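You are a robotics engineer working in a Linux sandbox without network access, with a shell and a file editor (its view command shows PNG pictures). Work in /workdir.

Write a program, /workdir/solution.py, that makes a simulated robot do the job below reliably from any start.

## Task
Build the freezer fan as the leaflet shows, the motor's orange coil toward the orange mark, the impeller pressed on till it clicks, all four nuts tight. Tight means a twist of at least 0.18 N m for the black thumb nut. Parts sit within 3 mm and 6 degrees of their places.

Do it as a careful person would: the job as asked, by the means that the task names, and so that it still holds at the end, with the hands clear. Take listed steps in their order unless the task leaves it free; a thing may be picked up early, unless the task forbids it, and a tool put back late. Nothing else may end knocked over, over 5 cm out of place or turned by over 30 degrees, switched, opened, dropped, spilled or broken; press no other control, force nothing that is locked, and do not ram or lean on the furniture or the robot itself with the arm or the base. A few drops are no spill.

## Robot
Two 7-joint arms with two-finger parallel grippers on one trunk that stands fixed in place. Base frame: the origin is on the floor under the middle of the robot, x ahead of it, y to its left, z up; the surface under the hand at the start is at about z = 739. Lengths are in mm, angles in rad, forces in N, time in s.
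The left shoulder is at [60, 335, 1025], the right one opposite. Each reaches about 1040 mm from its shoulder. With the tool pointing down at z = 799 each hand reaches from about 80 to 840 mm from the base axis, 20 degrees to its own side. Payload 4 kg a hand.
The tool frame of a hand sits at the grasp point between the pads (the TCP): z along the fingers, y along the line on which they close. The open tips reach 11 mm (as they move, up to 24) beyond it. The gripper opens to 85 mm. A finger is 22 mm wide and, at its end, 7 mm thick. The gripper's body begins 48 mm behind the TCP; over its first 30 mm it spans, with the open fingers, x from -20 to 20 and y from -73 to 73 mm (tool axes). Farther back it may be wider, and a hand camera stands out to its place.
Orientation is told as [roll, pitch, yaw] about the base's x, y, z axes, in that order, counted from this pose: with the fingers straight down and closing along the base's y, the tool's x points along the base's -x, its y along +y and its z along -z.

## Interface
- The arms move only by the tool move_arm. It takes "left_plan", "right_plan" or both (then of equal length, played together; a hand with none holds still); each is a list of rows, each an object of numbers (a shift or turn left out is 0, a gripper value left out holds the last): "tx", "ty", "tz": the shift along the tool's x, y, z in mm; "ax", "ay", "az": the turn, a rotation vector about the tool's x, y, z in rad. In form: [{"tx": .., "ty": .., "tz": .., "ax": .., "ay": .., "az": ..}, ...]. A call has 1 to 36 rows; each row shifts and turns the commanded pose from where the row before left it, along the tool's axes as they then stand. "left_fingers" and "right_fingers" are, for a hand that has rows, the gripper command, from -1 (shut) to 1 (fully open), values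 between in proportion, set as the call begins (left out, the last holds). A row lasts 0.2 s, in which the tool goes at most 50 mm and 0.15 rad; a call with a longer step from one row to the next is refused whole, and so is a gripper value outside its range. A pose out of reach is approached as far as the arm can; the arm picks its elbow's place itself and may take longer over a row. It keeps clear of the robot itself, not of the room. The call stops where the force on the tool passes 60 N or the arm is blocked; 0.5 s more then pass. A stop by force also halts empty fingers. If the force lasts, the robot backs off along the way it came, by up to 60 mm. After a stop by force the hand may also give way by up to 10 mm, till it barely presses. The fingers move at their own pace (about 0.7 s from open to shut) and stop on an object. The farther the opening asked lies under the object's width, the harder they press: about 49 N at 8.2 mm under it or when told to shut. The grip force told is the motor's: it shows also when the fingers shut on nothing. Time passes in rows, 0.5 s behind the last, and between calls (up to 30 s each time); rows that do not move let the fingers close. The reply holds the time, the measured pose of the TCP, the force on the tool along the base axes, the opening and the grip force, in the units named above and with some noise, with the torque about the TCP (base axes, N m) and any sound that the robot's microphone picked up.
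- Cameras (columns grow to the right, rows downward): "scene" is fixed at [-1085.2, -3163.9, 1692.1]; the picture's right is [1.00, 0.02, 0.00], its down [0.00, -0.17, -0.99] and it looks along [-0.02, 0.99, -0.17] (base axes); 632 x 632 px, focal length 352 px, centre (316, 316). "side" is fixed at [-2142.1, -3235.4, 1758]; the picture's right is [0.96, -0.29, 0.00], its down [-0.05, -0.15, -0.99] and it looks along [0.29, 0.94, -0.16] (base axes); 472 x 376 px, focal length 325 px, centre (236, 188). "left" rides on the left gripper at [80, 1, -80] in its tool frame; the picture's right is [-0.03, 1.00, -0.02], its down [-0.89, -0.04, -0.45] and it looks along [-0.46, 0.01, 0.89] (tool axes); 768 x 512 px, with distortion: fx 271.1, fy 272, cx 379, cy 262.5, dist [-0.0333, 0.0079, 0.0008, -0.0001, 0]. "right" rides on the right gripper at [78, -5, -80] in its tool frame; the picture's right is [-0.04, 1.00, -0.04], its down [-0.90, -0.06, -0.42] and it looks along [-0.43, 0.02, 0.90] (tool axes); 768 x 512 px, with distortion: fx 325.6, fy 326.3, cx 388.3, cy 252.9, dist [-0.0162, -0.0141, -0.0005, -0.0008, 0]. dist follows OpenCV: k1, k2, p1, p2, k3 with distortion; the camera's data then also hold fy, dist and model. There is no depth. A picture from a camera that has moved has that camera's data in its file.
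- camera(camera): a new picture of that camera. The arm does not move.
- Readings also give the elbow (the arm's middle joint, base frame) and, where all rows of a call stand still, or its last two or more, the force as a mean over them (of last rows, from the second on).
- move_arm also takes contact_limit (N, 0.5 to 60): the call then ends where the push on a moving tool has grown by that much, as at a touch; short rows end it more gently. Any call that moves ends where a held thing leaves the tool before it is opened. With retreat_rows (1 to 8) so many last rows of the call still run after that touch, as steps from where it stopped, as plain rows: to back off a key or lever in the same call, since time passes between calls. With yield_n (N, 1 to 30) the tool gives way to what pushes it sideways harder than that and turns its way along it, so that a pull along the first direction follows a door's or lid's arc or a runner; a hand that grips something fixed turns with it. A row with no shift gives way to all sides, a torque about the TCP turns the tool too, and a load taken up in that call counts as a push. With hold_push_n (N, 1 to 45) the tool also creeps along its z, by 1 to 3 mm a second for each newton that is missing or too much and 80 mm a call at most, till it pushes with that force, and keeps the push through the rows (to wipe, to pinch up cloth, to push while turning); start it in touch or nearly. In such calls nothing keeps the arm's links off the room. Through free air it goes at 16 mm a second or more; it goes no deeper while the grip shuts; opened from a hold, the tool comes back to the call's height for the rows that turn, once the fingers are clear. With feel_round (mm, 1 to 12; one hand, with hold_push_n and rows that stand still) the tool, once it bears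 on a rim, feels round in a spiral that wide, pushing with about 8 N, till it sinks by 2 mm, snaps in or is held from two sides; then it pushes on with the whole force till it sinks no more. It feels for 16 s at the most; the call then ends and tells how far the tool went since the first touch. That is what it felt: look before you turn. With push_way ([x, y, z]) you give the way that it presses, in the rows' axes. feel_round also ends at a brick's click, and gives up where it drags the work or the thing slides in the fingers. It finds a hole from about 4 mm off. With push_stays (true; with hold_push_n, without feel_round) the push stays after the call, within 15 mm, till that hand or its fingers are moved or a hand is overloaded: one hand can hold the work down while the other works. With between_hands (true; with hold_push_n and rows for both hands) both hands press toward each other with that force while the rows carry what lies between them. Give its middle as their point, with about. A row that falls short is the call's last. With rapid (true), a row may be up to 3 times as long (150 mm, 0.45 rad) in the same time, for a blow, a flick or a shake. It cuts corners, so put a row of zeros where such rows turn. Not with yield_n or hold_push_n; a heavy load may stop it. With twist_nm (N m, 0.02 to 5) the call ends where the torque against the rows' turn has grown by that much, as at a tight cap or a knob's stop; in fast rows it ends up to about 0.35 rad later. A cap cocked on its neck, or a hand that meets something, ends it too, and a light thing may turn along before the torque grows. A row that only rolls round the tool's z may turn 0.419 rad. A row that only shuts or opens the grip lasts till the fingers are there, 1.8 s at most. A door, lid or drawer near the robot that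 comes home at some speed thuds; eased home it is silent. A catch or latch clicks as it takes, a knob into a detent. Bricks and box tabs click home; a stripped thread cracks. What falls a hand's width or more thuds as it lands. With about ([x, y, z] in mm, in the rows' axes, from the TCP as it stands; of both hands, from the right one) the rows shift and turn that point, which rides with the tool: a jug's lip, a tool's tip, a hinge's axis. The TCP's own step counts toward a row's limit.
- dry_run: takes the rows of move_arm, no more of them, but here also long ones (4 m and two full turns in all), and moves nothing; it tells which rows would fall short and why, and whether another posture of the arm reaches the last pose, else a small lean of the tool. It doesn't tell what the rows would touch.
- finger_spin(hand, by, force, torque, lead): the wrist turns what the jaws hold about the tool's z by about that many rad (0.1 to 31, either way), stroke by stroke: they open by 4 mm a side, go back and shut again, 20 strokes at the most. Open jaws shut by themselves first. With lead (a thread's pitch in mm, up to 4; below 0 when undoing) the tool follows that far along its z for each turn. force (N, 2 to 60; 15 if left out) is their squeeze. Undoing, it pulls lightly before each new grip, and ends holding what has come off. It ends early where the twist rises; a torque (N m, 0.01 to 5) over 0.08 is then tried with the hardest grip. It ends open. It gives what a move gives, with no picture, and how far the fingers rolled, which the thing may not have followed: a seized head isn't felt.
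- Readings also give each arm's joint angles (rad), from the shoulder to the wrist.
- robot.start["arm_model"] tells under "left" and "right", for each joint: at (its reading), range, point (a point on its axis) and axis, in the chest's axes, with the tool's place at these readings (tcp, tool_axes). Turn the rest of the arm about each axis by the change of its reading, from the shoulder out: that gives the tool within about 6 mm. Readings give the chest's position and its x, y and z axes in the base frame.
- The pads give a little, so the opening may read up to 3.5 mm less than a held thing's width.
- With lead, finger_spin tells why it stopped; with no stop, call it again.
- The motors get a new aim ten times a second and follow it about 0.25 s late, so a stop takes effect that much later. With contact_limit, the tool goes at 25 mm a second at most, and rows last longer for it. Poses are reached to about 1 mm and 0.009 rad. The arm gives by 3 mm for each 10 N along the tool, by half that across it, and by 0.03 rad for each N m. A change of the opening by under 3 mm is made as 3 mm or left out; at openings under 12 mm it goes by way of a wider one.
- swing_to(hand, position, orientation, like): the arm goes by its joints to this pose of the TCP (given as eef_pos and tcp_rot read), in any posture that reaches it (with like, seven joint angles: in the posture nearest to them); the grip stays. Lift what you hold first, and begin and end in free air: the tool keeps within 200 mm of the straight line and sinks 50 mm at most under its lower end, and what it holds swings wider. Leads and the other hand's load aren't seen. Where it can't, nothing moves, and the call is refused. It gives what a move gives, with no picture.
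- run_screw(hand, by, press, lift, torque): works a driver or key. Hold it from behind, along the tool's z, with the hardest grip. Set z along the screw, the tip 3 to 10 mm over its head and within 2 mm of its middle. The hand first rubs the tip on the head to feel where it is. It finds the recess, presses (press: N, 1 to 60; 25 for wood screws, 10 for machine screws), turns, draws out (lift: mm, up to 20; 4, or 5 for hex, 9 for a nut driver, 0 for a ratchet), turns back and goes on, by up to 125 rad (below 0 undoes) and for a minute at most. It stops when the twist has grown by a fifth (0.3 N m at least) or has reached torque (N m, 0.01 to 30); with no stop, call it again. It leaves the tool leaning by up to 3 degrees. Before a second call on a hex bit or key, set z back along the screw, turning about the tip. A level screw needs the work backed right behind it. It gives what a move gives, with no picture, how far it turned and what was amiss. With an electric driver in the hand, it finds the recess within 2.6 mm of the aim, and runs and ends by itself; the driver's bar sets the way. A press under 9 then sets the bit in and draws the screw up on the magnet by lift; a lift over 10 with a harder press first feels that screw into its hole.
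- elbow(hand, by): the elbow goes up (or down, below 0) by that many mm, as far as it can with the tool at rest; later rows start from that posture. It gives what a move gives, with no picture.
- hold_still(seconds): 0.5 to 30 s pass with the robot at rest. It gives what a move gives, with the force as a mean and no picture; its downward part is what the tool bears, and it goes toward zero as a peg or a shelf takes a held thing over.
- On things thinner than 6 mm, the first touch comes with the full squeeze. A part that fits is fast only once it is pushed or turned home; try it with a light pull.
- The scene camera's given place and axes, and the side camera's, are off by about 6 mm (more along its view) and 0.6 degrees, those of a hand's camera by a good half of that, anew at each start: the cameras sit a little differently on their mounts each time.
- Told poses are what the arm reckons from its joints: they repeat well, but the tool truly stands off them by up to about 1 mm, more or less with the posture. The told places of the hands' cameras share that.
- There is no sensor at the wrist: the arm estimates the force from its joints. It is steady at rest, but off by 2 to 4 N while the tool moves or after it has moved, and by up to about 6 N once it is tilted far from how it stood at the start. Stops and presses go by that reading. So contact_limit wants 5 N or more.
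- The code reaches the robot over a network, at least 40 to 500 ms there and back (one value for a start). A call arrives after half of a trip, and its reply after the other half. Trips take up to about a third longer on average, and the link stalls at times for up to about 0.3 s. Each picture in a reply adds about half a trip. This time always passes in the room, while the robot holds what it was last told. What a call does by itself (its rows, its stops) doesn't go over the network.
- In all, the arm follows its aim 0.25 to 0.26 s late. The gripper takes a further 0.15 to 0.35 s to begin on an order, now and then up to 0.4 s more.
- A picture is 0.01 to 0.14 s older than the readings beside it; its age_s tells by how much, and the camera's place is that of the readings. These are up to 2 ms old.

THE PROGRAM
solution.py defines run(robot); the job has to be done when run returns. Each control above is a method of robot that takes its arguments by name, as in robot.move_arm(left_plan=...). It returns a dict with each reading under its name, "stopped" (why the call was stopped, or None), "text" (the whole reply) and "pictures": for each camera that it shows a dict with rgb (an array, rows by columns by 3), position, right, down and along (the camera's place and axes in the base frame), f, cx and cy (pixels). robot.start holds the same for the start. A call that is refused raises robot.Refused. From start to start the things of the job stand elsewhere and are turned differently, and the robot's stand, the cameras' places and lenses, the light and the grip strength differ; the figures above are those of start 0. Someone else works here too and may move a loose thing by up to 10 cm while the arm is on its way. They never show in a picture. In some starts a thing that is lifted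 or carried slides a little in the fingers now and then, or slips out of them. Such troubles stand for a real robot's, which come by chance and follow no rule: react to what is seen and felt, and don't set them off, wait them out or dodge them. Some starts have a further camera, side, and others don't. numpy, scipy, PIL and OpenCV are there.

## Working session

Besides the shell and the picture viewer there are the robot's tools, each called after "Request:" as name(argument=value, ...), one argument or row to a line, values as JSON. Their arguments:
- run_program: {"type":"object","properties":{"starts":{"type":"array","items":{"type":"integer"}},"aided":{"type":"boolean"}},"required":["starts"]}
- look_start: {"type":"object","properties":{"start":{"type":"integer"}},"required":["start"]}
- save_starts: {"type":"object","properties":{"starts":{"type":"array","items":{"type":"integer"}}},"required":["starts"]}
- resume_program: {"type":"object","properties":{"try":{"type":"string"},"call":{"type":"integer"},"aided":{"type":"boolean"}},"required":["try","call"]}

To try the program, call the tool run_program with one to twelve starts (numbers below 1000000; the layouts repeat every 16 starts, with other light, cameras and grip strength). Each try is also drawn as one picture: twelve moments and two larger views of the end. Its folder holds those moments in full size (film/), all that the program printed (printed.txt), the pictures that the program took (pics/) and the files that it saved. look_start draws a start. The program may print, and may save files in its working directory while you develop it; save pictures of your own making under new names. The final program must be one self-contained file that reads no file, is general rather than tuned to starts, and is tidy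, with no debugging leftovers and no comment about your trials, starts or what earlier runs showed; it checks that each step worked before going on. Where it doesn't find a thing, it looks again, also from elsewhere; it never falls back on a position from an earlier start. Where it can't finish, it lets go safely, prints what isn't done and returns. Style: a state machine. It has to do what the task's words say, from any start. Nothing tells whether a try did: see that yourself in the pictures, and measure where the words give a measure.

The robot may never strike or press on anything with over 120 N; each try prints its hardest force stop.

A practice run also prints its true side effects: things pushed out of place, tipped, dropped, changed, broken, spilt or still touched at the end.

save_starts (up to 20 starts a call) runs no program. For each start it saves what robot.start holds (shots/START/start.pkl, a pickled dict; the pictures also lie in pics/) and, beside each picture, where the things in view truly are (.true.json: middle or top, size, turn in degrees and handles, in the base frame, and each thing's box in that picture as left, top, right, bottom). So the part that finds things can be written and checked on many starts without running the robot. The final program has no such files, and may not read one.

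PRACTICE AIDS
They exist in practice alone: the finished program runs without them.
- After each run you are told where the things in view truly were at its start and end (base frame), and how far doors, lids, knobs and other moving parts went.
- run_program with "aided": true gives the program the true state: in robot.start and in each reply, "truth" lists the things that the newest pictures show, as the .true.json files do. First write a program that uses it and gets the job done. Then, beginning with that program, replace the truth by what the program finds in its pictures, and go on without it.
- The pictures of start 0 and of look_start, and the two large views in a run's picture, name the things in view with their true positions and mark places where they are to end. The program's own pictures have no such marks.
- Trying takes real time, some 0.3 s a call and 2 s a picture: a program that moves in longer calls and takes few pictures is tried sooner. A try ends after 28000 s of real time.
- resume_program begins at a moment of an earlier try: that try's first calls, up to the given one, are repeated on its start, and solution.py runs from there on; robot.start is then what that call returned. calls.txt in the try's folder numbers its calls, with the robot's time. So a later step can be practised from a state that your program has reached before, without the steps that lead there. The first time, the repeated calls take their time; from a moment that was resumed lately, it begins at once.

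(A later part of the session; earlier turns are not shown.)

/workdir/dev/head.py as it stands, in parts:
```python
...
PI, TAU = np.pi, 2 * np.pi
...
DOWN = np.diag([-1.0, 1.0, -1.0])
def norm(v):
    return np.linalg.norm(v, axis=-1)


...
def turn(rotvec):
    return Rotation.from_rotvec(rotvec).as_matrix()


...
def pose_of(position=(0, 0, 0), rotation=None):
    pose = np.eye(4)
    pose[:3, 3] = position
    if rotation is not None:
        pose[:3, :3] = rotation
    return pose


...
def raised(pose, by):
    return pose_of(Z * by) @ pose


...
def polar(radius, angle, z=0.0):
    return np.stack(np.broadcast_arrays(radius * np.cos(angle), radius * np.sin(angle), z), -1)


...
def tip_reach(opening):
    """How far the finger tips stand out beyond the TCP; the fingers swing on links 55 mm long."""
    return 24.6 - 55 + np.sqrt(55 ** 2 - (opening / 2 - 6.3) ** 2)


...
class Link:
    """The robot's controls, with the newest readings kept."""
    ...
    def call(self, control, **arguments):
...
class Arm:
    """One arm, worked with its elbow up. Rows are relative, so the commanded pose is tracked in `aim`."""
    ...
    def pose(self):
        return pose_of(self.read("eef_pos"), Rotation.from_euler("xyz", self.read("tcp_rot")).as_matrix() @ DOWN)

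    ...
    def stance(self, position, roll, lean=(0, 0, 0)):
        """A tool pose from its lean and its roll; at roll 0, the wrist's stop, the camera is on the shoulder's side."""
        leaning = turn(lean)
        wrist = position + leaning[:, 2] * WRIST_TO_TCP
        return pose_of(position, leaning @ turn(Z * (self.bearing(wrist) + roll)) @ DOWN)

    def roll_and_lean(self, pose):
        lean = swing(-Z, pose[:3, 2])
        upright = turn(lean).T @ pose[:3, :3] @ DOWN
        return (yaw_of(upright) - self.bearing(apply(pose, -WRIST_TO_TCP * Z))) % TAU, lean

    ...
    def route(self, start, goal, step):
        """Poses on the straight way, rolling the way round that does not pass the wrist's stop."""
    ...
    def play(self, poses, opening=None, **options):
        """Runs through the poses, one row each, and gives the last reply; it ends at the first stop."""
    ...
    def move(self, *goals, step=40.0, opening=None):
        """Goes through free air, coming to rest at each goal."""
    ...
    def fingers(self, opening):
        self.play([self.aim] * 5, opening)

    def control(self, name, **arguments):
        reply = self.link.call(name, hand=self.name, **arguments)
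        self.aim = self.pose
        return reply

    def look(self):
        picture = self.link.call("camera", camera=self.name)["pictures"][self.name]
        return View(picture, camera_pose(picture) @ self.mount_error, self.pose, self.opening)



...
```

```bash
cd /workdir && cat src/c_view.py src/f_arm.py
```

```text
# ---------------------------------------------------------------------------------------- pictures


class View:
    """One picture of a hand camera, with the poses of the camera and of the hand that took it."""

    def __init__(self, picture, pose, tool, opening):
        self.rgb = np.ascontiguousarray(picture["rgb"], np.uint8)
        self.focal = np.array([picture["f"], picture.get("fy", picture["f"])], float)
        self.centre = np.array([picture["cx"], picture["cy"]], float)
        self.dist = np.array(picture.get("dist", np.zeros(5)), float)
        self.pose, self.tool, self.opening = pose, tool, opening

    @property
    def eye(self):
        return self.pose[:3, 3]

    def project(self, points):
        local = (points - self.eye) @ self.pose[:3, :3]
        depth = np.maximum(local[..., 2], 1.0)
        x, y = local[..., 0] / depth, local[..., 1] / depth
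        k1, k2, p1, p2, k3 = self.dist
        r2 = x * x + y * y
        gain = 1 + r2 * (k1 + r2 * (k2 + r2 * k3))
        flat = np.stack([x * gain + 2 * p1 * x * y + p2 * (r2 + 2 * x * x),
                         y * gain + 2 * p2 * x * y + p1 * (r2 + 2 * y * y)], -1)
        faithful = (depth > 10) & (r2 < 3.0) & (1 + r2 * (3 * k1 + 5 * k2 * r2) > 0.7)
        return np.where(faithful[..., None], flat * self.focal + self.centre, -99.0)

    def rays(self, pixels):
        """Directions through the pixels, in the camera's own axes."""
        matrix = np.array([[self.focal[0], 0, self.centre[0]], [0, self.focal[1], self.centre[1]], [0, 0, 1]])
        flat = cv2.undistortPointsIter(np.asarray(pixels, float).reshape(-1, 1, 2), matrix, self.dist,
                                       None, None, (cv2.TERM_CRITERIA_COUNT, 20, 0))[:, 0]
        return np.c_[flat, np.ones(len(flat))]

    def framed(self, pixels):
        return ((pixels > 4) & (pixels < np.array(self.rgb.shape[1::-1]) - 5)).all(-1)

    def shows(self, points):
        """Which points lie in the picture and not behind the hand's own fingers."""
        back = inverse(self.tool)
        eye, local = apply(back, self.eye), apply(back, points)
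        hidden = sum(solid.crossed(eye, local) for solid in finger_solids(self.opening, 1.2))
        return self.framed(self.project(points)) & (hidden < 0.01)

    @cached_property
    def slopes(self):
        smooth = blur(self.rgb, 0.8)
        return [cv2.Sobel(smooth, -1, *order, scale=1 / 8) for order in ((1, 0), (0, 1))]

    @cached_property
    def faint(self):
        """The slope under which an edge is hardly told from the grain."""
        across, down = self.slopes
        return 1.0 + 2.0 * float(np.sqrt(np.percentile((across ** 2 + down ** 2).sum(2)[::4, ::4], 40)))

    @cached_property
    def grain(self):
        """For each pixel the doubled angle of its edge, as cosine and sine times the edge's clearness."""
        across, down = self.slopes
        xx, yy, xy = (across ** 2).sum(2), (down ** 2).sum(2), (across * down).sum(2)
        total = xx + yy + 0.3 * blur(xx + yy, 2.0) + (1.5 * self.faint) ** 2
        return np.dstack([(xx - yy) / total, 2 * xy / total]).astype(np.float32)

    def edges_across(self, pixels, normals, span):
        """The edges met along each normal: their offsets in pixels and their clearness (0 where there is none)."""
        offsets = np.arange(-span, span + 0.1, 0.5)
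        spots = pixels[:, None] + normals[:, None] * offsets[:, None]
        across, down = (sample(slope, spots) for slope in self.slopes)
        nx, ny = normals[:, :1, None], normals[:, 1:, None]
        slope, askew = norm(across * nx + down * ny), norm(down * nx - across * ny)
        before, here, after = slope[:, :-4], slope[:, 2:-2], slope[:, 4:]
        peak = (here > slope[:, 1:-3]) & (here >= slope[:, 3:-1]) & (here > before) & (here > after)
        shift = 0.5 * (after - before) / np.maximum(2 * here - before - after, 1e-6)
        clear = here ** 2 / (here ** 2 + 9 * askew[:, 2:-2] ** 2 + self.faint ** 2)
        rank = np.sqrt(here / (slope.max(1, keepdims=True) + 1e-6))
        return offsets[2:-2] + np.where(peak, shift, 0), np.where(peak, clear * clear * rank, 0)


def tip_reach(opening):
    """How far the finger tips stand out beyond the TCP; the fingers swing on links 55 mm long."""
    return 24.6 - 55 + np.sqrt(55 ** 2 - (opening / 2 - 6.3) ** 2)


def finger_solids(opening, margin=0.0):
    """Pads, their backs and the links above them, in the tool's frame."""
    tip, solids = tip_reach(opening), []
    for side in (1, -1):
        for half_x, inner, outer, low, high in ((11, 0, 7, -38, 0), (7.5, 7, 10, -38, -3), (7.5, 7, 14, -38, -12),
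                                                (14, 0, 24, -56, -36), (19.5, 0, 20, -62, -38)):
            at = (0, side * (opening + inner + outer) / 2)
            solids.append(block(half_x + margin, (outer - inner) / 2 + margin, tip + low, tip + high + margin, at))
    return solids + [block(20, min(opening / 2 + 42, 73), -60, tip - 56), block(20, 73, -90, -48),
                     tube(39, -150, -75)]


# -------------------------------------------------------------------------------------------- arms

UPPER_ARM, FOREARM, WRIST_TO_TCP = 420.8, 314.4, 309.5
LONGEST_STRETCH = 726.0
WIDE_OPEN = 85.0


class Setback(Exception):
    """A step did not work; the job looks again and tries anew."""


class Link:
    """The robot's controls, with the newest readings kept."""

    def __init__(self, robot):
        self.robot = robot
        self.readings = dict(robot.start)

    def call(self, control, **arguments):
        try:
            reply = getattr(self.robot, control)(**arguments)
        except self.robot.Refused as refusal:
            raise Setback(f"{control} was refused: {refusal}") from refusal
        self.readings.update(reply)
        return reply


def camera_pose(picture):
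    axes = np.array([picture["right"], picture["down"], picture["along"]]).T
    return pose_of(picture["position"], Rotation.from_matrix(axes).as_matrix())


def fell_short(reply):
    return bool(reply["stopped"]) or "out of reach" in reply["text"]


class Arm:
    """One arm, worked with its elbow up. Rows are relative, so the commanded pose is tracked in `aim`."""

    def __init__(self, link, name):
        self.link, self.name = link, name
        self.shoulder = (np.array(link.readings["arm_model"][name]["point"][1]) + link.readings["chest position"])
        self.side = np.sign(self.shoulder[1])
        self.aim = self.pose
        self.mount_error = np.eye(4)
        self.mount = inverse(self.pose) @ camera_pose(link.readings["pictures"][name])

    def read(self, what):
        return np.array(self.link.readings[f"{self.name}_{what}"], float)

    @property
    def pose(self):
        return pose_of(self.read("eef_pos"), Rotation.from_euler("xyz", self.read("tcp_rot")).as_matrix() @ DOWN)

    @property
    def opening(self):
        return float(self.read("width"))

    def bearing(self, point):
        return np.arctan2(point[1] - self.shoulder[1], point[0] - self.shoulder[0])

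    def stance(self, position, roll, lean=(0, 0, 0)):
        """A tool pose from its lean and its roll; at roll 0, the wrist's stop, the camera is on the shoulder's side."""
        leaning = turn(lean)
        wrist = position + leaning[:, 2] * WRIST_TO_TCP
        return pose_of(position, leaning @ turn(Z * (self.bearing(wrist) + roll)) @ DOWN)

    def roll_and_lean(self, pose):
        lean = swing(-Z, pose[:3, 2])
        upright = turn(lean).T @ pose[:3, :3] @ DOWN
        return (yaw_of(upright) - self.bearing(apply(pose, -WRIST_TO_TCP * Z))) % TAU, lean

    def reaches(self, poses):
        """Whether each pose keeps all joints off their stops and the wrist over the work."""
        tcp, fingers, camera_side = poses[..., :3, 3], poses[..., :3, 2], poses[..., :3, 0]
        wrist = tcp - WRIST_TO_TCP * fingers
        out = wrist - self.shoulder
        stretch = norm(out)
        fold = np.arccos(np.clip((FOREARM ** 2 + stretch ** 2 - UPPER_ARM ** 2) / (2 * FOREARM * stretch), -1, 1))
        slope = np.arcsin(out[..., 2] / stretch) - fold
        forearm = polar(np.cos(slope), np.arctan2(out[..., 1], out[..., 0]), np.sin(slope))
        bend = np.arccos((forearm * fingers).sum(-1))
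        from_stop = np.arccos(np.clip(-(forearm * camera_side).sum(-1) / np.maximum(np.sin(bend), 1e-6), -1, 1))
        outward = self.side * wrist[..., 1] - np.maximum(self.side * tcp[..., 1], abs(self.shoulder[1]))
        return ((stretch > 300) & (stretch < LONGEST_STRETCH) & (bend > 0.25) & (bend < 1.9) & (from_stop > 0.35)
                & (fingers[..., 2] < forearm[..., 2]) & ((outward < 40) | (wrist[..., 0] > 560)))

    def route(self, start, goal, step):
        """Poses on the straight way, rolling the way round that does not pass the wrist's stop."""
        (roll, lean), (last_roll, last_lean) = self.roll_and_lean(start), self.roll_and_lean(goal)
        count = max(1, int(np.ceil(norm(goal[:3, 3] - start[:3, 3]) / step)))
        while True:
            poses = [self.stance(start[:3, 3] + share * (goal[:3, 3] - start[:3, 3]), roll + share * (last_roll - roll),
                                 lean + share * (last_lean - lean)) for share in np.linspace(0, 1, count + 1)]
            if all(norm(rotvec_of(inverse(a) @ b)) < min(0.14, 0.03 * step) for a, b in itertools.pairwise(poses)):
                return poses[1:]
            count += 1 + count // 8

    def play(self, poses, opening=None, **options):
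        """Runs through the poses, one row each, and gives the last reply; it ends at the first stop."""
        if opening is not None:
            options[f"{self.name}_fingers"] = float(np.clip(2 * opening / WIDE_OPEN - 1, -1, 1))
        for first in range(0, len(poses), 36):
            rows = []
            for pose in poses[first:first + 36]:
                change = inverse(self.aim) @ pose
                numbers = np.round([*change[:3, 3], *rotvec_of(change)], 6).tolist()
                rows.append(dict(zip(("tx", "ty", "tz", "ax", "ay", "az"), numbers)))
                self.aim = pose
            reply = self.link.call("move_arm", **{f"{self.name}_plan": rows}, **options)
            if fell_short(reply) or "hold_push_n" in options:
                self.aim = self.pose
                break
        return reply

    def move(self, *goals, step=40.0, opening=None):
        """Goes through free air, coming to rest at each goal."""
        poses = [self.aim]
        for goal in goals:
            poses += self.route(poses[-1], goal, step) + [goal]
        reply = self.play(poses[1:], opening)
        if fell_short(reply):
            raise Setback(f"the {self.name} arm stopped on its way: {reply['stopped'] or 'out of reach'}")
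        off = inverse(self.aim) @ self.pose
        self.aim = self.aim @ pose_of(0.5 * off[:3, 3], turn(0.5 * rotvec_of(off)))

    def fingers(self, opening):
        self.play([self.aim] * 5, opening)

    def control(self, name, **arguments):
        reply = self.link.call(name, hand=self.name, **arguments)
        self.aim = self.pose
        return reply

    def look(self):
        picture = self.link.call("camera", camera=self.name)["pictures"][self.name]
        return View(picture, camera_pose(picture) @ self.mount_error, self.pose, self.opening)
```

```bash
cd /workdir && cat dev/log.py dev/exp1.py; cat runs/007_start0/printed.txt | tail -40; ls runs/007_start0 runs/007_start0/pics runs/007_start0/film
```

```text
import time as _t, pickle
np.set_printoptions(precision=2,suppress=True,linewidth=200)
_call=Link.call
Link.n=0
def _logged(self,control,**a):
    t=_t.time(); r=_call(self,control,**a); Link.n+=1
    h=a.get('hand') or ('left' if 'left_plan' in a else 'right' if 'right_plan' in a else getattr(Link,'h','left')); Link.h=h
    if control not in('camera','dry_run'):
        ex=[l for l in r['text'].split('\n') if not l.startswith(('time_s','left_','right_','chest')) and 'allow a turn' not in l]
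        print(f"#{Link.n} {r['time_s']} {h[0]} {control[:6]}",{k.replace(h+'_',''):(len(v) if k.endswith('plan') else np.round(v,2).tolist()) for k,v in a.items() if k!='hand'},r[h+'_eef_pos'],r[h+'_tcp_rot'],'F',r[h+'_ft_force'],'Mz',r[h+'_moment'][2],'w',r[h+'_width'],r[h+'_grasp_force'],' | '.join(ex).replace("the force on the tool changed by as much as was asked; the commanded pose now lies on the row's line, as far along as the tool got",'TOUCH'),f'({_t.time()-t:.1f}s)')
    return r
Link.call=_logged
def TP(x,y,z,yaw): return pose_of((x,y,z),turn(Z*np.radians(yaw))@DOWN)
def atz(p,z): q=p.copy(); q[2,3]=z; return q
def go(a,p,z=900,**k): a.move(atz(a.aim,max(z,a.aim[2,3])),atz(p,z),p,**k)
def settle(a,p):
    for i in range(3):
        if norm(a.pose[:2,3]-p[:2,3])<.5: break
        a.move(p)
def pick(a,x,y,yaw,width,tip,squeeze=9):
    p=TP(x,y,748+tip+tip_reach(width),yaw); go(a,raised(p,25),opening=width+11); a.move(p,step=10); settle(a,p); a.fingers(max(0,width-squeeze)); print('pick off',a.pose[:3,3]-p[:3,3])
    a.move(raised(p,60),step=20); a.look(); return tip+tip_reach(width)
def down(a,p,lim=6,step=2): return a.play(a.route(a.aim,p,step),contact_limit=lim)
def run(robot):
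    L=Link(robot); l,r=Arm(L,'left'),Arm(L,'right')
    l.control('swing_to',position=[300,335,1060],orientation=[0,0,PI/2],like=[0,0,0,1.8,0,1.3,1.57])
    r.control('swing_to',position=[400,-335,1060],orientation=[0,0,-PI/2],like=[0,0,0,1.8,0,1.3,1.57])
    pl=lambda:go(l,l.stance(np.array([320,335,1000]),l.roll_and_lean(l.aim)[0]),1000); pr=lambda:go(r,r.stance(np.array([320,-400,1000]),r.roll_and_lean(r.aim)[0]),1000)
    go(r,TP(624.6,-153.8,790,-139.5),opening=66); r.move(TP(624.6,-153.8,766.6,-139.5),step=8); r.fingers(48)
    r.move(TP(570,-135,766.6,-110),TP(480,-115,766.6,-105),step=8); r.fingers(66); P=r.pose; cx,cy=P[:2,3]; yw=np.degrees(yaw_of(P[:3,:3]@DOWN)); pr()
    print('PLATE',cx,cy,yw); top=745.7
    studs=apply(pose_of((cx,cy,0),turn(Z*np.radians(yw))),np.c_[corners_of(60,60),np.zeros(4)])
    print('CUSHION'); h=pick(l,501.2,59.3,-99.6,48,5,4); p=TP(cx,cy,top+h,yw); go(l,raised(p,10)); settle(l,raised(p,10)); l.look(); down(l,raised(p,-3)); print('seat',l.pose[2,3]-p[2,3]); l.fingers(58); l.move(raised(p,50)); l.look()
    print('MOTOR'); h=pick(l,508.9,156,-67.2-90,48,14); p=TP(cx,cy,top+4+h,yw-90); go(l,raised(p,16)); settle(l,raised(p,16)); l.look(); down(l,raised(p,-5)); print('seat',l.pose[2,3]-p[2,3]); l.fingers(58); l.move(raised(p,70)); l.look(); pl()
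    print('RING'); h=pick(r,689.5,-402.3,-50,29,2,4); p=TP(cx,cy,top+41+h,yw); go(r,raised(p,35)); settle(r,raised(p,35)); r.look(); down(r,raised(p,-5)); print('seat',r.pose[2,3]-p[2,3]); r.play([r.aim]*6,hold_push_n=12); print('seat',r.pose[2,3]-p[2,3]); r.fingers(40); r.move(raised(p,50)); r.look()
    print('IMP'); h=pick(r,494.3,-359,-105,27,19.5); p=TP(cx,cy,top+51+h,yw); go(r,raised(p,26),910); settle(r,raised(p,26)); r.look(); down(r,raised(p,-5)); print('seat',r.pose[2,3]-p[2,3])
    for f in(10,20,30,40): r.play([r.aim]*5,hold_push_n=f); print('seat',r.pose[2,3]-p[2,3])
    r.play([r.aim]*5,hold_push_n=2); r.fingers(40); r.move(raised(p,40)); r.look(); pr()
    for (x,y,ya),s in zip(((564,235,180),(580,130.7,-90),(746,209,180),(581,163,180)),studs):
        print('SPACER'); h=pick(l,x,y,ya,19,36,5); p=TP(*s[:2],top+h,ya); go(l,raised(p,110),935); settle(l,raised(p,110)); l.look(); down(l,raised(p,90));  down(l,raised(p,-3),step=5); print('seat',l.pose[2,3]-p[2,3]); l.fingers(30); l.move(raised(p,85)); l.look()
    print('SHROUD'); u=polar(56,np.radians(-175.6-90)); h=pick(l,700.9+u[0],55.3+u[1],-175.6,4,21); u=polar(56,np.radians(yw-180)); p=TP(cx+u[0],cy+u[1],top+48.2+h,yw-90)
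    go(l,raised(p,63),925); settle(l,raised(p,63)); l.look(); down(l,raised(p,-3)); print('seat',l.pose[2,3]-p[2,3]); l.look(); l.fingers(16); l.move(raised(p,85)); l.look(); pl()
    print('GUARD'); h=pick(r,675.7,-545.8,-168.9+90,22,6); p=TP(cx,cy,top+83.9+h,yw); go(r,raised(p,26)); settle(r,raised(p,26)); r.look(); down(r,raised(p,-3)); print('seat',r.pose[2,3]-p[2,3]); r.fingers(32); r.move(raised(p,60)); r.look()
    print('NUT'); h=pick(r,484.5,-443.6,-105,26,4.5); p=TP(*studs[0][:2],850.4+h,-105); go(r,raised(p,6)); settle(r,raised(p,6)); r.look(); down(r,raised(p,-18),step=1); print('seat',r.pose[2,3]-p[2,3]); r.look()
    for i in range(2): r.control('finger_spin',by=12,lead=1.5,torque=.25); print('seat',r.pose[2,3]-p[2,3]); r.look()
#1 3.5 l swing_ {'position': [300, 335, 1060], 'orientation': [0.0, 0.0, 1.57], 'like': [0.0, 0.0, 0.0, 1.8, 0.0, 1.3, 1.57]} [300.2, 335.4, 1060.1] [0.002, 0.0, 1.574] F [-0.1, 0.6, -0.3] Mz 0.27 w 85.1 0.0  (1.8s)
#2 7.5 r swing_ {'position': [400, -335, 1060], 'orientation': [0.0, 0.0, -1.57], 'like': [0.0, 0.0, 0.0, 1.8, 0.0, 1.3, 1.57]} [400.4, -334.8, 1060.6] [0.0, 0.002, -1.569] F [-0.1, 0.2, -1.6] Mz -0.17 w 85.1 0.0  (2.1s)
#3 11.9 r move_a {'plan': 16, 'fingers': 0.55} [623.9, -154.6, 788.1] [0.005, -0.002, -2.436] F [0.9, 0.2, -1.3] Mz -0.02 w 66.2 0.1  (2.3s)
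#4 13.6 r move_a {'plan': 4} [624.8, -154.7, 766.1] [-0.002, 0.003, -2.435] F [-0.8, 0.3, 0.8] Mz 0.05 w 66.2 0.2  (0.9s)
#5 15.8 r move_a {'plan': 5, 'fingers': 0.13} [624.4, -154.3, 766.5] [-0.003, 0.003, -2.435] F [-0.2, -0.6, -0.3] Mz 0.0 w 55.1 38.9  (2.3s)
#6 21.1 r move_a {'plan': 22} [480.4, -114.6, 766.0] [0.0, 0.0, -1.832] F [1.2, -1.2, 1.0] Mz 0.07 w 55.1 38.8  (5.7s)
#7 23.3 r move_a {'plan': 5, 'fingers': 0.55} [479.9, -115.7, 766.3] [0.0, 0.0, -1.832] F [0.3, 0.2, -0.9] Mz -0.03 w 65.9 0.0  (1.8s)
#8 27.9 r move_a {'plan': 19} [319.5, -399.1, 1000.5] [0.0, -0.005, -2.558] F [1.0, 0.3, -0.4] Mz -0.07 w 65.9 0.0  (2.3s)
PLATE 479.9 -115.7 -104.96586806796682
CUSHION
#9 35.8 l move_a {'plan': 32, 'fingers': 0.39} [500.5, 58.7, 799.6] [-0.004, 0.002, -1.742] F [-1.7, 0.2, 1.5] Mz 0.07 w 59.2 0.1  (4.1s)
#10 37.4 l move_a {'plan': 4} [500.9, 58.7, 775.2] [-0.004, 0.002, -1.742] F [-0.7, 0.6, 1.0] Mz 0.16 w 59.2 0.1  (1.0s)
#11 38.7 l move_a {'plan': 2} [500.8, 58.7, 774.4] [0.007, -0.005, -1.742] F [-1.7, 1.2, 0.6] Mz 0.12 w 59.2 0.0  (0.7s)
#12 40.0 l move_a {'plan': 2} [500.8, 58.9, 774.4] [0.0, 0.0, -1.737] F [-1.6, 0.2, -0.4] Mz 0.15 w 59.2 0.0  (0.7s)
#13 41.2 l move_a {'plan': 2} [500.8, 58.9, 774.5] [0.0, 0.0, -1.737] F [-1.6, 0.2, -0.4] Mz 0.15 w 59.2 0.1  (0.7s)
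#14 43.5 l move_a {'plan': 5, 'fingers': 0.04} [501.0, 59.0, 777.1] [0.002, -0.002, -1.737] F [-2.8, 0.5, 4.9] Mz 0.03 w 45.9 8.0  (3.2s)
pick off [-0.2  -0.3   2.43]
#15 44.9 l move_a {'plan': 5} [500.6, 59.5, 824.3] [0.0, -0.002, -1.737] F [-1.0, 1.6, -2.4] Mz -0.03 w 42.5 2.5 stopped in row 4 (left hand): the held thing left the tool; the commanded pose is now the measured one (2.1s)
Traceback (most recent call last):
  File "solution.py", line 470, in run
    print('CUSHION'); h=pick(l,501.2,59.3,-99.6,48,5,4); p=TP(cx,cy,top+h,yw); go(l,raised(p,10)); settle(l,raised(p,10)); l.look(); down(l,raised(p,-3)); print('seat',l.pose[2,3]-p[2,3]); l.fingers(58); l.move(raised(p,50)); l.look()
                        ~~~~^^^^^^^^^^^^^^^^^^^^^^^^^^^
  File "solution.py", line 459, in pick
    a.move(raised(p,60),step=20); a.look(); return tip+tip_reach(width)
    ~~~~~~^^^^^^^^^^^^^^^^^^^^^^
  File "solution.py", line 420, in move
    raise Setback(f"the {self.name} arm stopped on its way: {reply['stopped'] or 'out of reach'}")
<run_path>.Setback: the left arm stopped on its way: stopped in row 4 (left hand): the held thing left the tool; the commanded pose is now the measured one
runs/007_start0:
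calls.txt
film
film.png
pics
printed.txt
solution.py

runs/007_start0/film:
00_0s.png
01_7s.png
02_7s.png
03_14s.png
04_21s.png
05_21s.png
06_28s.png
07_28s.png
08_36s.png
09_41s.png
10_41s.png
11_45s.png

runs/007_start0/pics:
000_left.json
000_left.png
000_right.json
000_right.png
000_scene.json
000_scene.png
000_side.json
000_side.png
```

View /workdir/runs/007_start0/film.png

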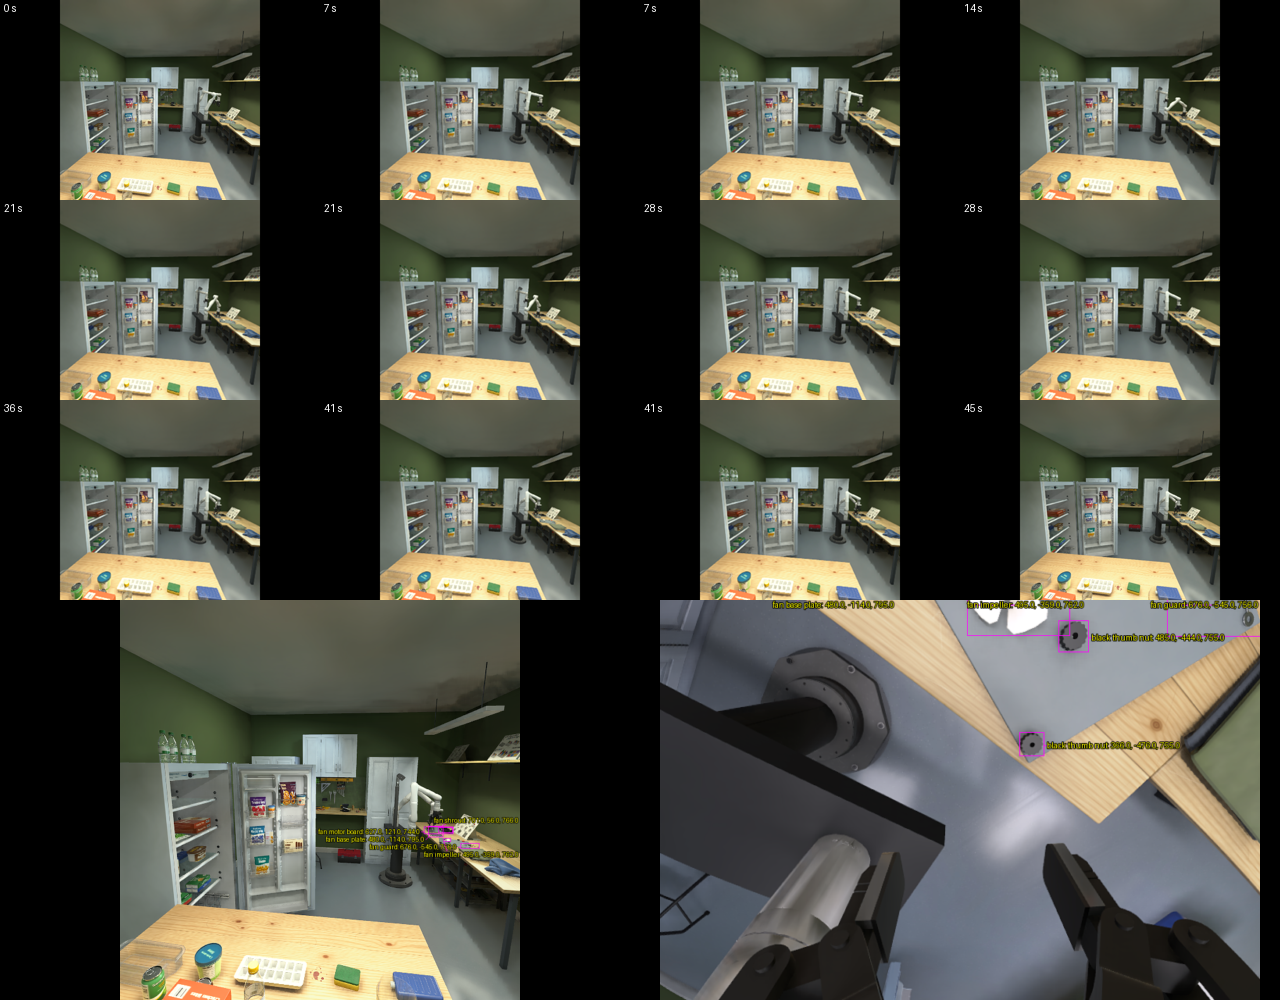

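View /workdir/start0/pics/000_left.png

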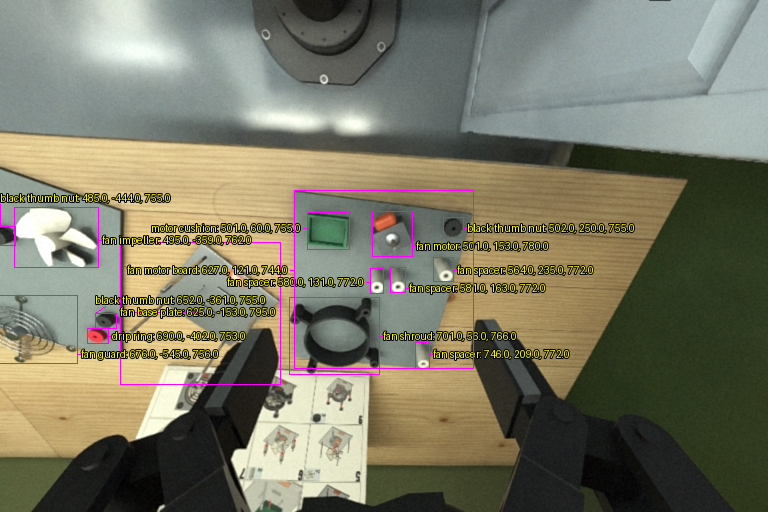

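```bash
cd /workdir && cat truth.py; python3 truth.py 0; head -c 900 shots/0/pics/000_left.true.json; cat dev/mont.py
```

```text
import pickle,json,glob,sys,numpy as np
def load(i):
    T={}
    for f in glob.glob(f'shots/{i}/pics/*.true.json'):
        for t in json.load(open(f))['things']:
            k=(t['name'],tuple(t.get('centre',t.get('top',[0]))))
            if k not in T or 'size' in t: T[k]=t
    return [T[k] for k in sorted(T)]
if __name__=='__main__':
  for i in map(int,sys.argv[1:]):
    s=pickle.load(open(f'shots/{i}/start.pkl','rb'))
    print('---',i,s['left_eef_pos'],s['right_eef_pos'],[(c,p['f']) for c,p in s['pictures'].items()])
    for t in load(i):
        print('  ',t['name'][-8:],*[int(x) for x in t['centre']],'|',*[int(x) for x in t.get('size',[])],'|',t.get('yaw'),t.get('tilt'), end=';')
    print()
--- 0 [440.1, 130.8, 1066.7] [417.8, -191.8, 1079.9] [('scene', 352.1), ('right', 325.6), ('left', 271.1), ('side', 325.0)]
   humb nut 366 -476 755 | 26 26 15 | -97.0 0;   humb nut 485 -444 755 | 26 26 15 | -25.0 0;   humb nut 502 250 755 | 26 26 15 | -61.0 0;   humb nut 652 -361 755 | 26 26 15 | 131.0 0;   rip ring 690 -402 753 | 29 29 10 | 125.0 0;   se plate 625 -153 795 | 155 155 110 | -139.0 0;   an guard 676 -545 756 | 138 138 15 | -169.0 0;   impeller 495 -359 762 | 100 100 28 | -63.0 0;   an motor 501 153 780 | 48 53 65 | -67.0 0;   or board 627 121 744 | 270 332 8 | -100.0 0;   n shroud 701 56 766 | 138 138 36 | -176.0 0;   n spacer 564 235 772 | 19 18 48 | -42.0 0;   n spacer 580 131 772 | 19 18 48 | -92.0 0;   n spacer 581 163 772 | 19 18 48 | 97.0 0;   n spacer 746 209 772 | 19 18 48 | 178.0 0;    cushion 501 60 755 | 60 48 14 | -100.0 0;
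{"time_s": 0.0, "things": [{"name": "fan base plate", "centre": [625.0, -153.0, 795.0], "size": [155.0, 155.0, 110.0], "yaw": -139.0, "tilt": 0, "foot_top_z": [739.0, 850.0], "box": [120, 242, 280, 384]}, {"name": "motor cushion", "centre": [501.0, 60.0, 755.0], "size": [60.0, 48.0, 14.0], "yaw": -100.0, "tilt": 0, "foot_top_z": [748.0, 761.0], "box": [307, 212, 349, 249]}, {"name": "fan motor", "centre": [501.0, 153.0, 780.0], "size": [48.0, 53.0, 65.0], "yaw": -67.0, "tilt": 0, "foot_top_z": [748.0, 813.0], "box": [372, 211, 412, 256]}, {"name": "drip ring", "centre": [690.0, -402.0, 753.0], "size": [29.0, 29.0, 10.0], "yaw": 125.0, "tilt": 0, "foot_top_z": [748.0, 757.0], "box": [87, 328, 108, 343]}, {"name": "fan shroud", "centre": [701.0, 56.0, 766.0], "size": [138.0, 138.0, 36.0], "yaw": -176.0, "tilt": 0, "foot_top_z": [748.0, 784.0], "box": [289, 297, 379, 374]}, {"name": "fan guimport sys
from PIL import Image, ImageDraw
def mont(files,out,cols=2,rot=False,crop=None,scale=1):
    ims=[]
    for f in files:
        im=Image.open(f).convert('RGB')
        if crop: im=im.crop(crop)
        if rot: im=im.rotate(180)
        if scale!=1: im=im.resize((int(im.width*scale),int(im.height*scale)),Image.LANCZOS)
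        ImageDraw.Draw(im).text((3,3),'/'.join(f.split('/')[-3:]),fill=(255,0,255))
        ims.append(im)
    w=max(i.width for i in ims);h=max(i.height for i in ims)
    W=Image.new('RGB',(w*cols,h*((len(ims)+cols-1)//cols)))
    for k,im in enumerate(ims): W.paste(im,(w*(k%cols),h*(k//cols)))
    W.save(out,quality=92)
if __name__=='__main__':
    import argparse
    a=argparse.ArgumentParser(); a.add_argument('f',nargs='+'); a.add_argument('-o',default='/tmp/m.jpg'); a.add_argument('-c',type=int,default=2); a.add_argument('-r',action='store_true'); a.add_argument('-k'); a.add_argument('-s',type=float,default=1)
    a=a.parse_args(); mont(a.f,a.o,a.c,a.r,tuple(map(int,a.k.split(','))) if a.k else None,a.s)
```

```bash
cd /workdir && cat > dev/expbase.py <<'EOF'
def TP(x,y,z,yaw): return pose_of((x,y,z),turn(Z*np.radians(yaw))@DOWN)
def atz(p,z): q=p.copy(); q[2,3]=z; return q
_mv=Arm.move
def _safe(self,*g,**k):
    try: _mv(self,*g,**k)
    except Setback as e:
        print('SETBACK',e); self.look(); _mv(self,*g,**k)
Arm.move=_safe
def go(a,p,z=900,**k): a.move(atz(a.aim,max(z,a.aim[2,3])),atz(p,z),p,**k)
def settle(a,p):
    for i in range(2):
        if norm(a.pose[:2,3]-p[:2,3])<.6: break
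        a.move(p)
def tr(a,name,show=True):
    a.look(); out=[t for t in a.link.readings.get('truth',[]) if name in t['name']]
    if show:
        for t in out: print('   TRUTH',t['name'],t['centre'],t.get('yaw'),t.get('tilt'),t.get('foot_top_z'),t.get('size'),{k:v for k,v in t.items() if k not in('name','centre','yaw','tilt','foot_top_z','size','box','boxes')})
    return out
def pick(a,x,y,yaw,width,tip,squeeze=9,z0=748,name=None):
    p=TP(x,y,z0+tip+tip_reach(width),yaw); go(a,raised(p,25),opening=width+11); a.move(p,step=10); settle(a,p); a.fingers(max(0,width-squeeze)); print('pick off',a.pose[:3,3]-p[:3,3])
    if name: tr(a,name)
    a.move(raised(p,60),step=20)
    if name: tr(a,name)
    return tip+tip_reach(width)
def down(a,p,lim=6,step=2): return a.play(a.route(a.aim,p,step),contact_limit=lim)
def arms(robot):
    L=Link(robot)
    if 'arm_model' not in L.readings: L.readings['arm_model']={'left':{'point':[0,[60,335,0]]},'right':{'point':[0,[60,-335,0]]}}; print('no arm model')
    out=[]
    for n in('left','right'):
        if n not in L.readings.get('pictures',{}): L.call('camera',camera=n)
        out.append(Arm(L,n))
    return out
def home(l,r):
    l.control('swing_to',position=[300,335,1060],orientation=[0,0,PI/2],like=[0,0,0,1.8,0,1.3,1.57])
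    r.control('swing_to',position=[400,-335,1060],orientation=[0,0,-PI/2],like=[0,0,0,1.8,0,1.3,1.57])
def park(a): go(a,a.stance(np.array([320,335 if a.side>0 else -400,1000]),a.roll_and_lean(a.aim)[0]),1000)
EOF
cat > dev/exp2.py <<'EOF'
def run(robot):
    l,r=arms(robot); home(l,r)
    x,y,yaw=501.2,59.3,-99.6
    for label,dy,w,sq,off,tip in(('A48/10',0,48,10,0,3),('B60/10',-90,60,10,0,3),('C48/shut',0,48,48,0,3),('Dwall',0,4,9,22.3,5.5)):
        print(label); u=polar(off,np.radians(yaw+90))
        h=pick(l,x+u[0],y+u[1],yaw+dy,w,tip,sq,name='cushion')
        p=l.aim.copy(); l.move(pose_of((-60,0,40))@p); l.move(p); tr(l,'cushion')
        l.move(atz(p,748+h+12)); down(l,atz(p,748+h-2)); l.fingers(w+11); l.move(raised(l.aim,50)); t=tr(l,'cushion')[0]
        x,y=t['centre'][:2]; yaw=t['yaw']
EOF
cat dev/head.py dev/expbase.py dev/exp2.py > solution.py
```

```text
(no output)
```

Request:
run_program(
  starts=[0],
  aided=true,
)

```text
start 0: the program ran to its end; ended at 102 s after 60 calls; force stops 0; side effects: none; picture: runs/008_start0/film.png
truly, at the start (base frame, mm): fan base plate middle [625.0, -153.0, 795.0], turned -139.0 degrees; motor cushion middle [501.0, 60.0, 755.0], turned -100.0 degrees; fan motor middle [501.0, 153.0, 780.0], turned -67.0 degrees; drip ring middle [690.0, -402.0, 753.0], turned 125.0 degrees; fan shroud middle [701.0, 56.0, 766.0], turned -176.0 degrees; fan guard middle [676.0, -545.0, 756.0], turned -169.0 degrees; fan spacer middle [564.0, 235.0, 772.0], turned -42.0 degrees; fan spacer middle [580.0, 131.0, 772.0], turned -92.0 degrees; fan spacer middle [746.0, 209.0, 772.0], turned 178.0 degrees; fan spacer middle [581.0, 163.0, 772.0], turned 97.0 degrees; fan impeller middle [495.0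, -359.0, 762.0], turned -63.0 degrees; black thumb nut middle [485.0, -444.0, 755.0], turned -25.0 degrees; black thumb nut middle [502.0, 250.0, 755.0], turned -61.0 degrees; black thumb nut middle [652.0, -361.0, 755.0], turned 131.0 degrees; black thumb nut middle [366.0, -476.0, 755.0], turned -97.0 degrees; fan motor board middle [627.0, 121.0, 744.0], turned -100.0 degrees
truly, at the end (base frame, mm): fan base plate middle [625.0, -153.0, 795.0], turned -139.0 degrees; motor cushion middle [489.0, 61.0, 755.0], turned -99.0 degrees; fan motor middle [501.0, 153.0, 780.0], turned -67.0 degrees; drip ring middle [690.0, -402.0, 753.0], turned 125.0 degrees; fan shroud middle [700.0, 55.0, 766.0], turned -176.0 degrees; fan guard middle [676.0, -545.0, 756.0], turned -169.0 degrees; fan spacer middle [579.0, 131.0, 772.0], turned -92.0 degrees; fan spacer middle [580.0, 163.0, 772.0], turned 97.0 degrees; fan impeller middle [495.0, -359.0, 762.0], turned -63.0 degrees; black thumb nut middle [485.0, -444.0, 755.0], turned -25.0 degrees; black thumb nut middle [652.0, -361.0, 755.0], turned 131.0 degrees; black thumb nut middle [366.0, -476.0, 755.0], turned -97.0 degrees; fan motor board middle [627.0, 121.0, 744.0], turned -100.0 degrees; fan guard board middle [550.0, -444.0, 744.0], turned -115.0 degrees; fan leaflet middle [898.0, -112.0, 872.0], turned -96.0 degrees
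truly, parts that move: cleaning cupboard first door turns from 0 (shut) to 95 (open) degrees: 0 at the start, 0 to 0 on the way, 0 at the end
73.4 l move_a {'plan': 3} [502.1, 58.9, 831.7] [-0.002, -0.001, -1.728] F [-2.8, 0.7, -0.6] Mz 0.08 w 0.0 39.5  (1.0s)
   TRUTH motor cushion [486.0, 62.0, 755.0] -99.0 0 [748.0, 761.0] [60.0, 48.0, 14.0] {}
#42 75.4 l move_a {'plan': 3} [501.0, 59.5, 784.9] [0.0, -0.001, -1.728] F [-1.4, 0.8, 0.5] Mz 0.07 w 0.0 38.6  (1.7s)
#43 76.9 l move_a {'plan': 8, 'contact_limit': 6} [501.1, 59.2, 784.9] [0.0, -0.001, -1.728] F [-1.3, 1.1, 1.6] Mz 0.08 w 0.0 39.0 stopped in row 3 (left hand): TOUCH (2.9s)
#44 79.4 l move_a {'plan': 5, 'fingers': 0.39} [501.0, 59.3, 784.7] [0.0, -0.001, -1.728] F [0.0, 0.4, 0.0] Mz 0.14 w 59.6 0.1  (2.7s)
#45 80.8 l move_a {'plan': 3} [500.7, 59.0, 834.4] [0.0, -0.001, -1.728] F [-0.5, 1.1, -0.7] Mz 0.05 w 59.6 0.1  (0.8s)
   TRUTH motor cushion [487.0, 62.0, 755.0] -99.0 0 [748.0, 761.0] [60.0, 48.0, 14.0] {}
Dwall
#47 84.0 l move_a {'plan': 9, 'fingers': -0.65} [508.9, 58.6, 802.9] [0.002, -0.003, -1.73] F [-0.8, 1.1, -0.2] Mz 0.14 w 15.2 0.1  (1.5s)
#48 85.6 l move_a {'plan': 4} [509.1, 58.3, 778.1] [0.002, -0.003, -1.73] F [-1.4, 1.1, 0.5] Mz 0.21 w 15.2 0.0  (0.9s)
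#49 87.9 l move_a {'plan': 5, 'fingers': -1.0} [509.3, 58.1, 778.4] [0.001, 0.005, -1.73] F [-1.2, 0.8, 1.6] Mz 0.1 w 4.8 47.5  (3.7s)
pick off [ 0.27 -0.41  0.47]
   TRUTH motor cushion [489.0, 61.0, 755.0] -99.0 0 [748.0, 761.0] [60.0, 48.0, 14.0] {}
#51 90.0 l move_a {'plan': 4} [509.2, 58.1, 837.7] [0.001, 0.005, -1.73] F [-1.8, 1.8, -0.1] Mz 0.13 w 4.8 47.8  (2.8s)
   TRUTH motor cushion [488.0, 61.0, 814.0] -99.0 1 [807.0, 821.0] [60.0, 48.0, 14.0] {}
#53 92.0 l move_a {'plan': 3} [449.3, 58.2, 877.6] [0.0, 0.005, -1.73] F [-1.5, 0.5, -0.2] Mz 0.15 w 4.8 47.4  (1.8s)
#54 93.4 l move_a {'plan': 3} [509.2, 58.2, 837.7] [0.001, 0.005, -1.73] F [-1.8, 0.3, -1.0] Mz 0.03 w 4.8 47.2  (1.6s)
   TRUTH motor cushion [488.0, 61.0, 814.0] -99.0 1 [807.0, 821.0] [60.0, 48.0, 14.0] {}
#56 95.4 l move_a {'plan': 3} [509.3, 58.7, 789.8] [0.001, 0.005, -1.73] F [-1.9, -0.2, -0.5] Mz 0.07 w 4.8 47.2  (1.8s)
#57 97.7 l move_a {'plan': 7, 'contact_limit': 6} [509.5, 58.0, 778.3] [0.002, 0.0, -1.73] F [-1.5, 0.8, 3.6] Mz 0.26 w 4.8 46.9  (2.9s)
#58 99.9 l move_a {'plan': 5, 'fingers': -0.65} [509.4, 58.0, 776.1] [0.002, 0.0, -1.73] F [-0.5, 0.9, 0.3] Mz 0.24 w 14.8 0.0  (2.7s)
#59 101.4 l move_a {'plan': 3} [508.8, 57.9, 826.8] [0.002, 0.0, -1.73] F [-0.8, 0.0, 0.1] Mz -0.01 w 14.8 0.0  (1.0s)
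   TRUTH motor cushion [489.0, 61.0, 755.0] -99.0 0 [748.0, 761.0] [60.0, 48.0, 14.0] {}
```

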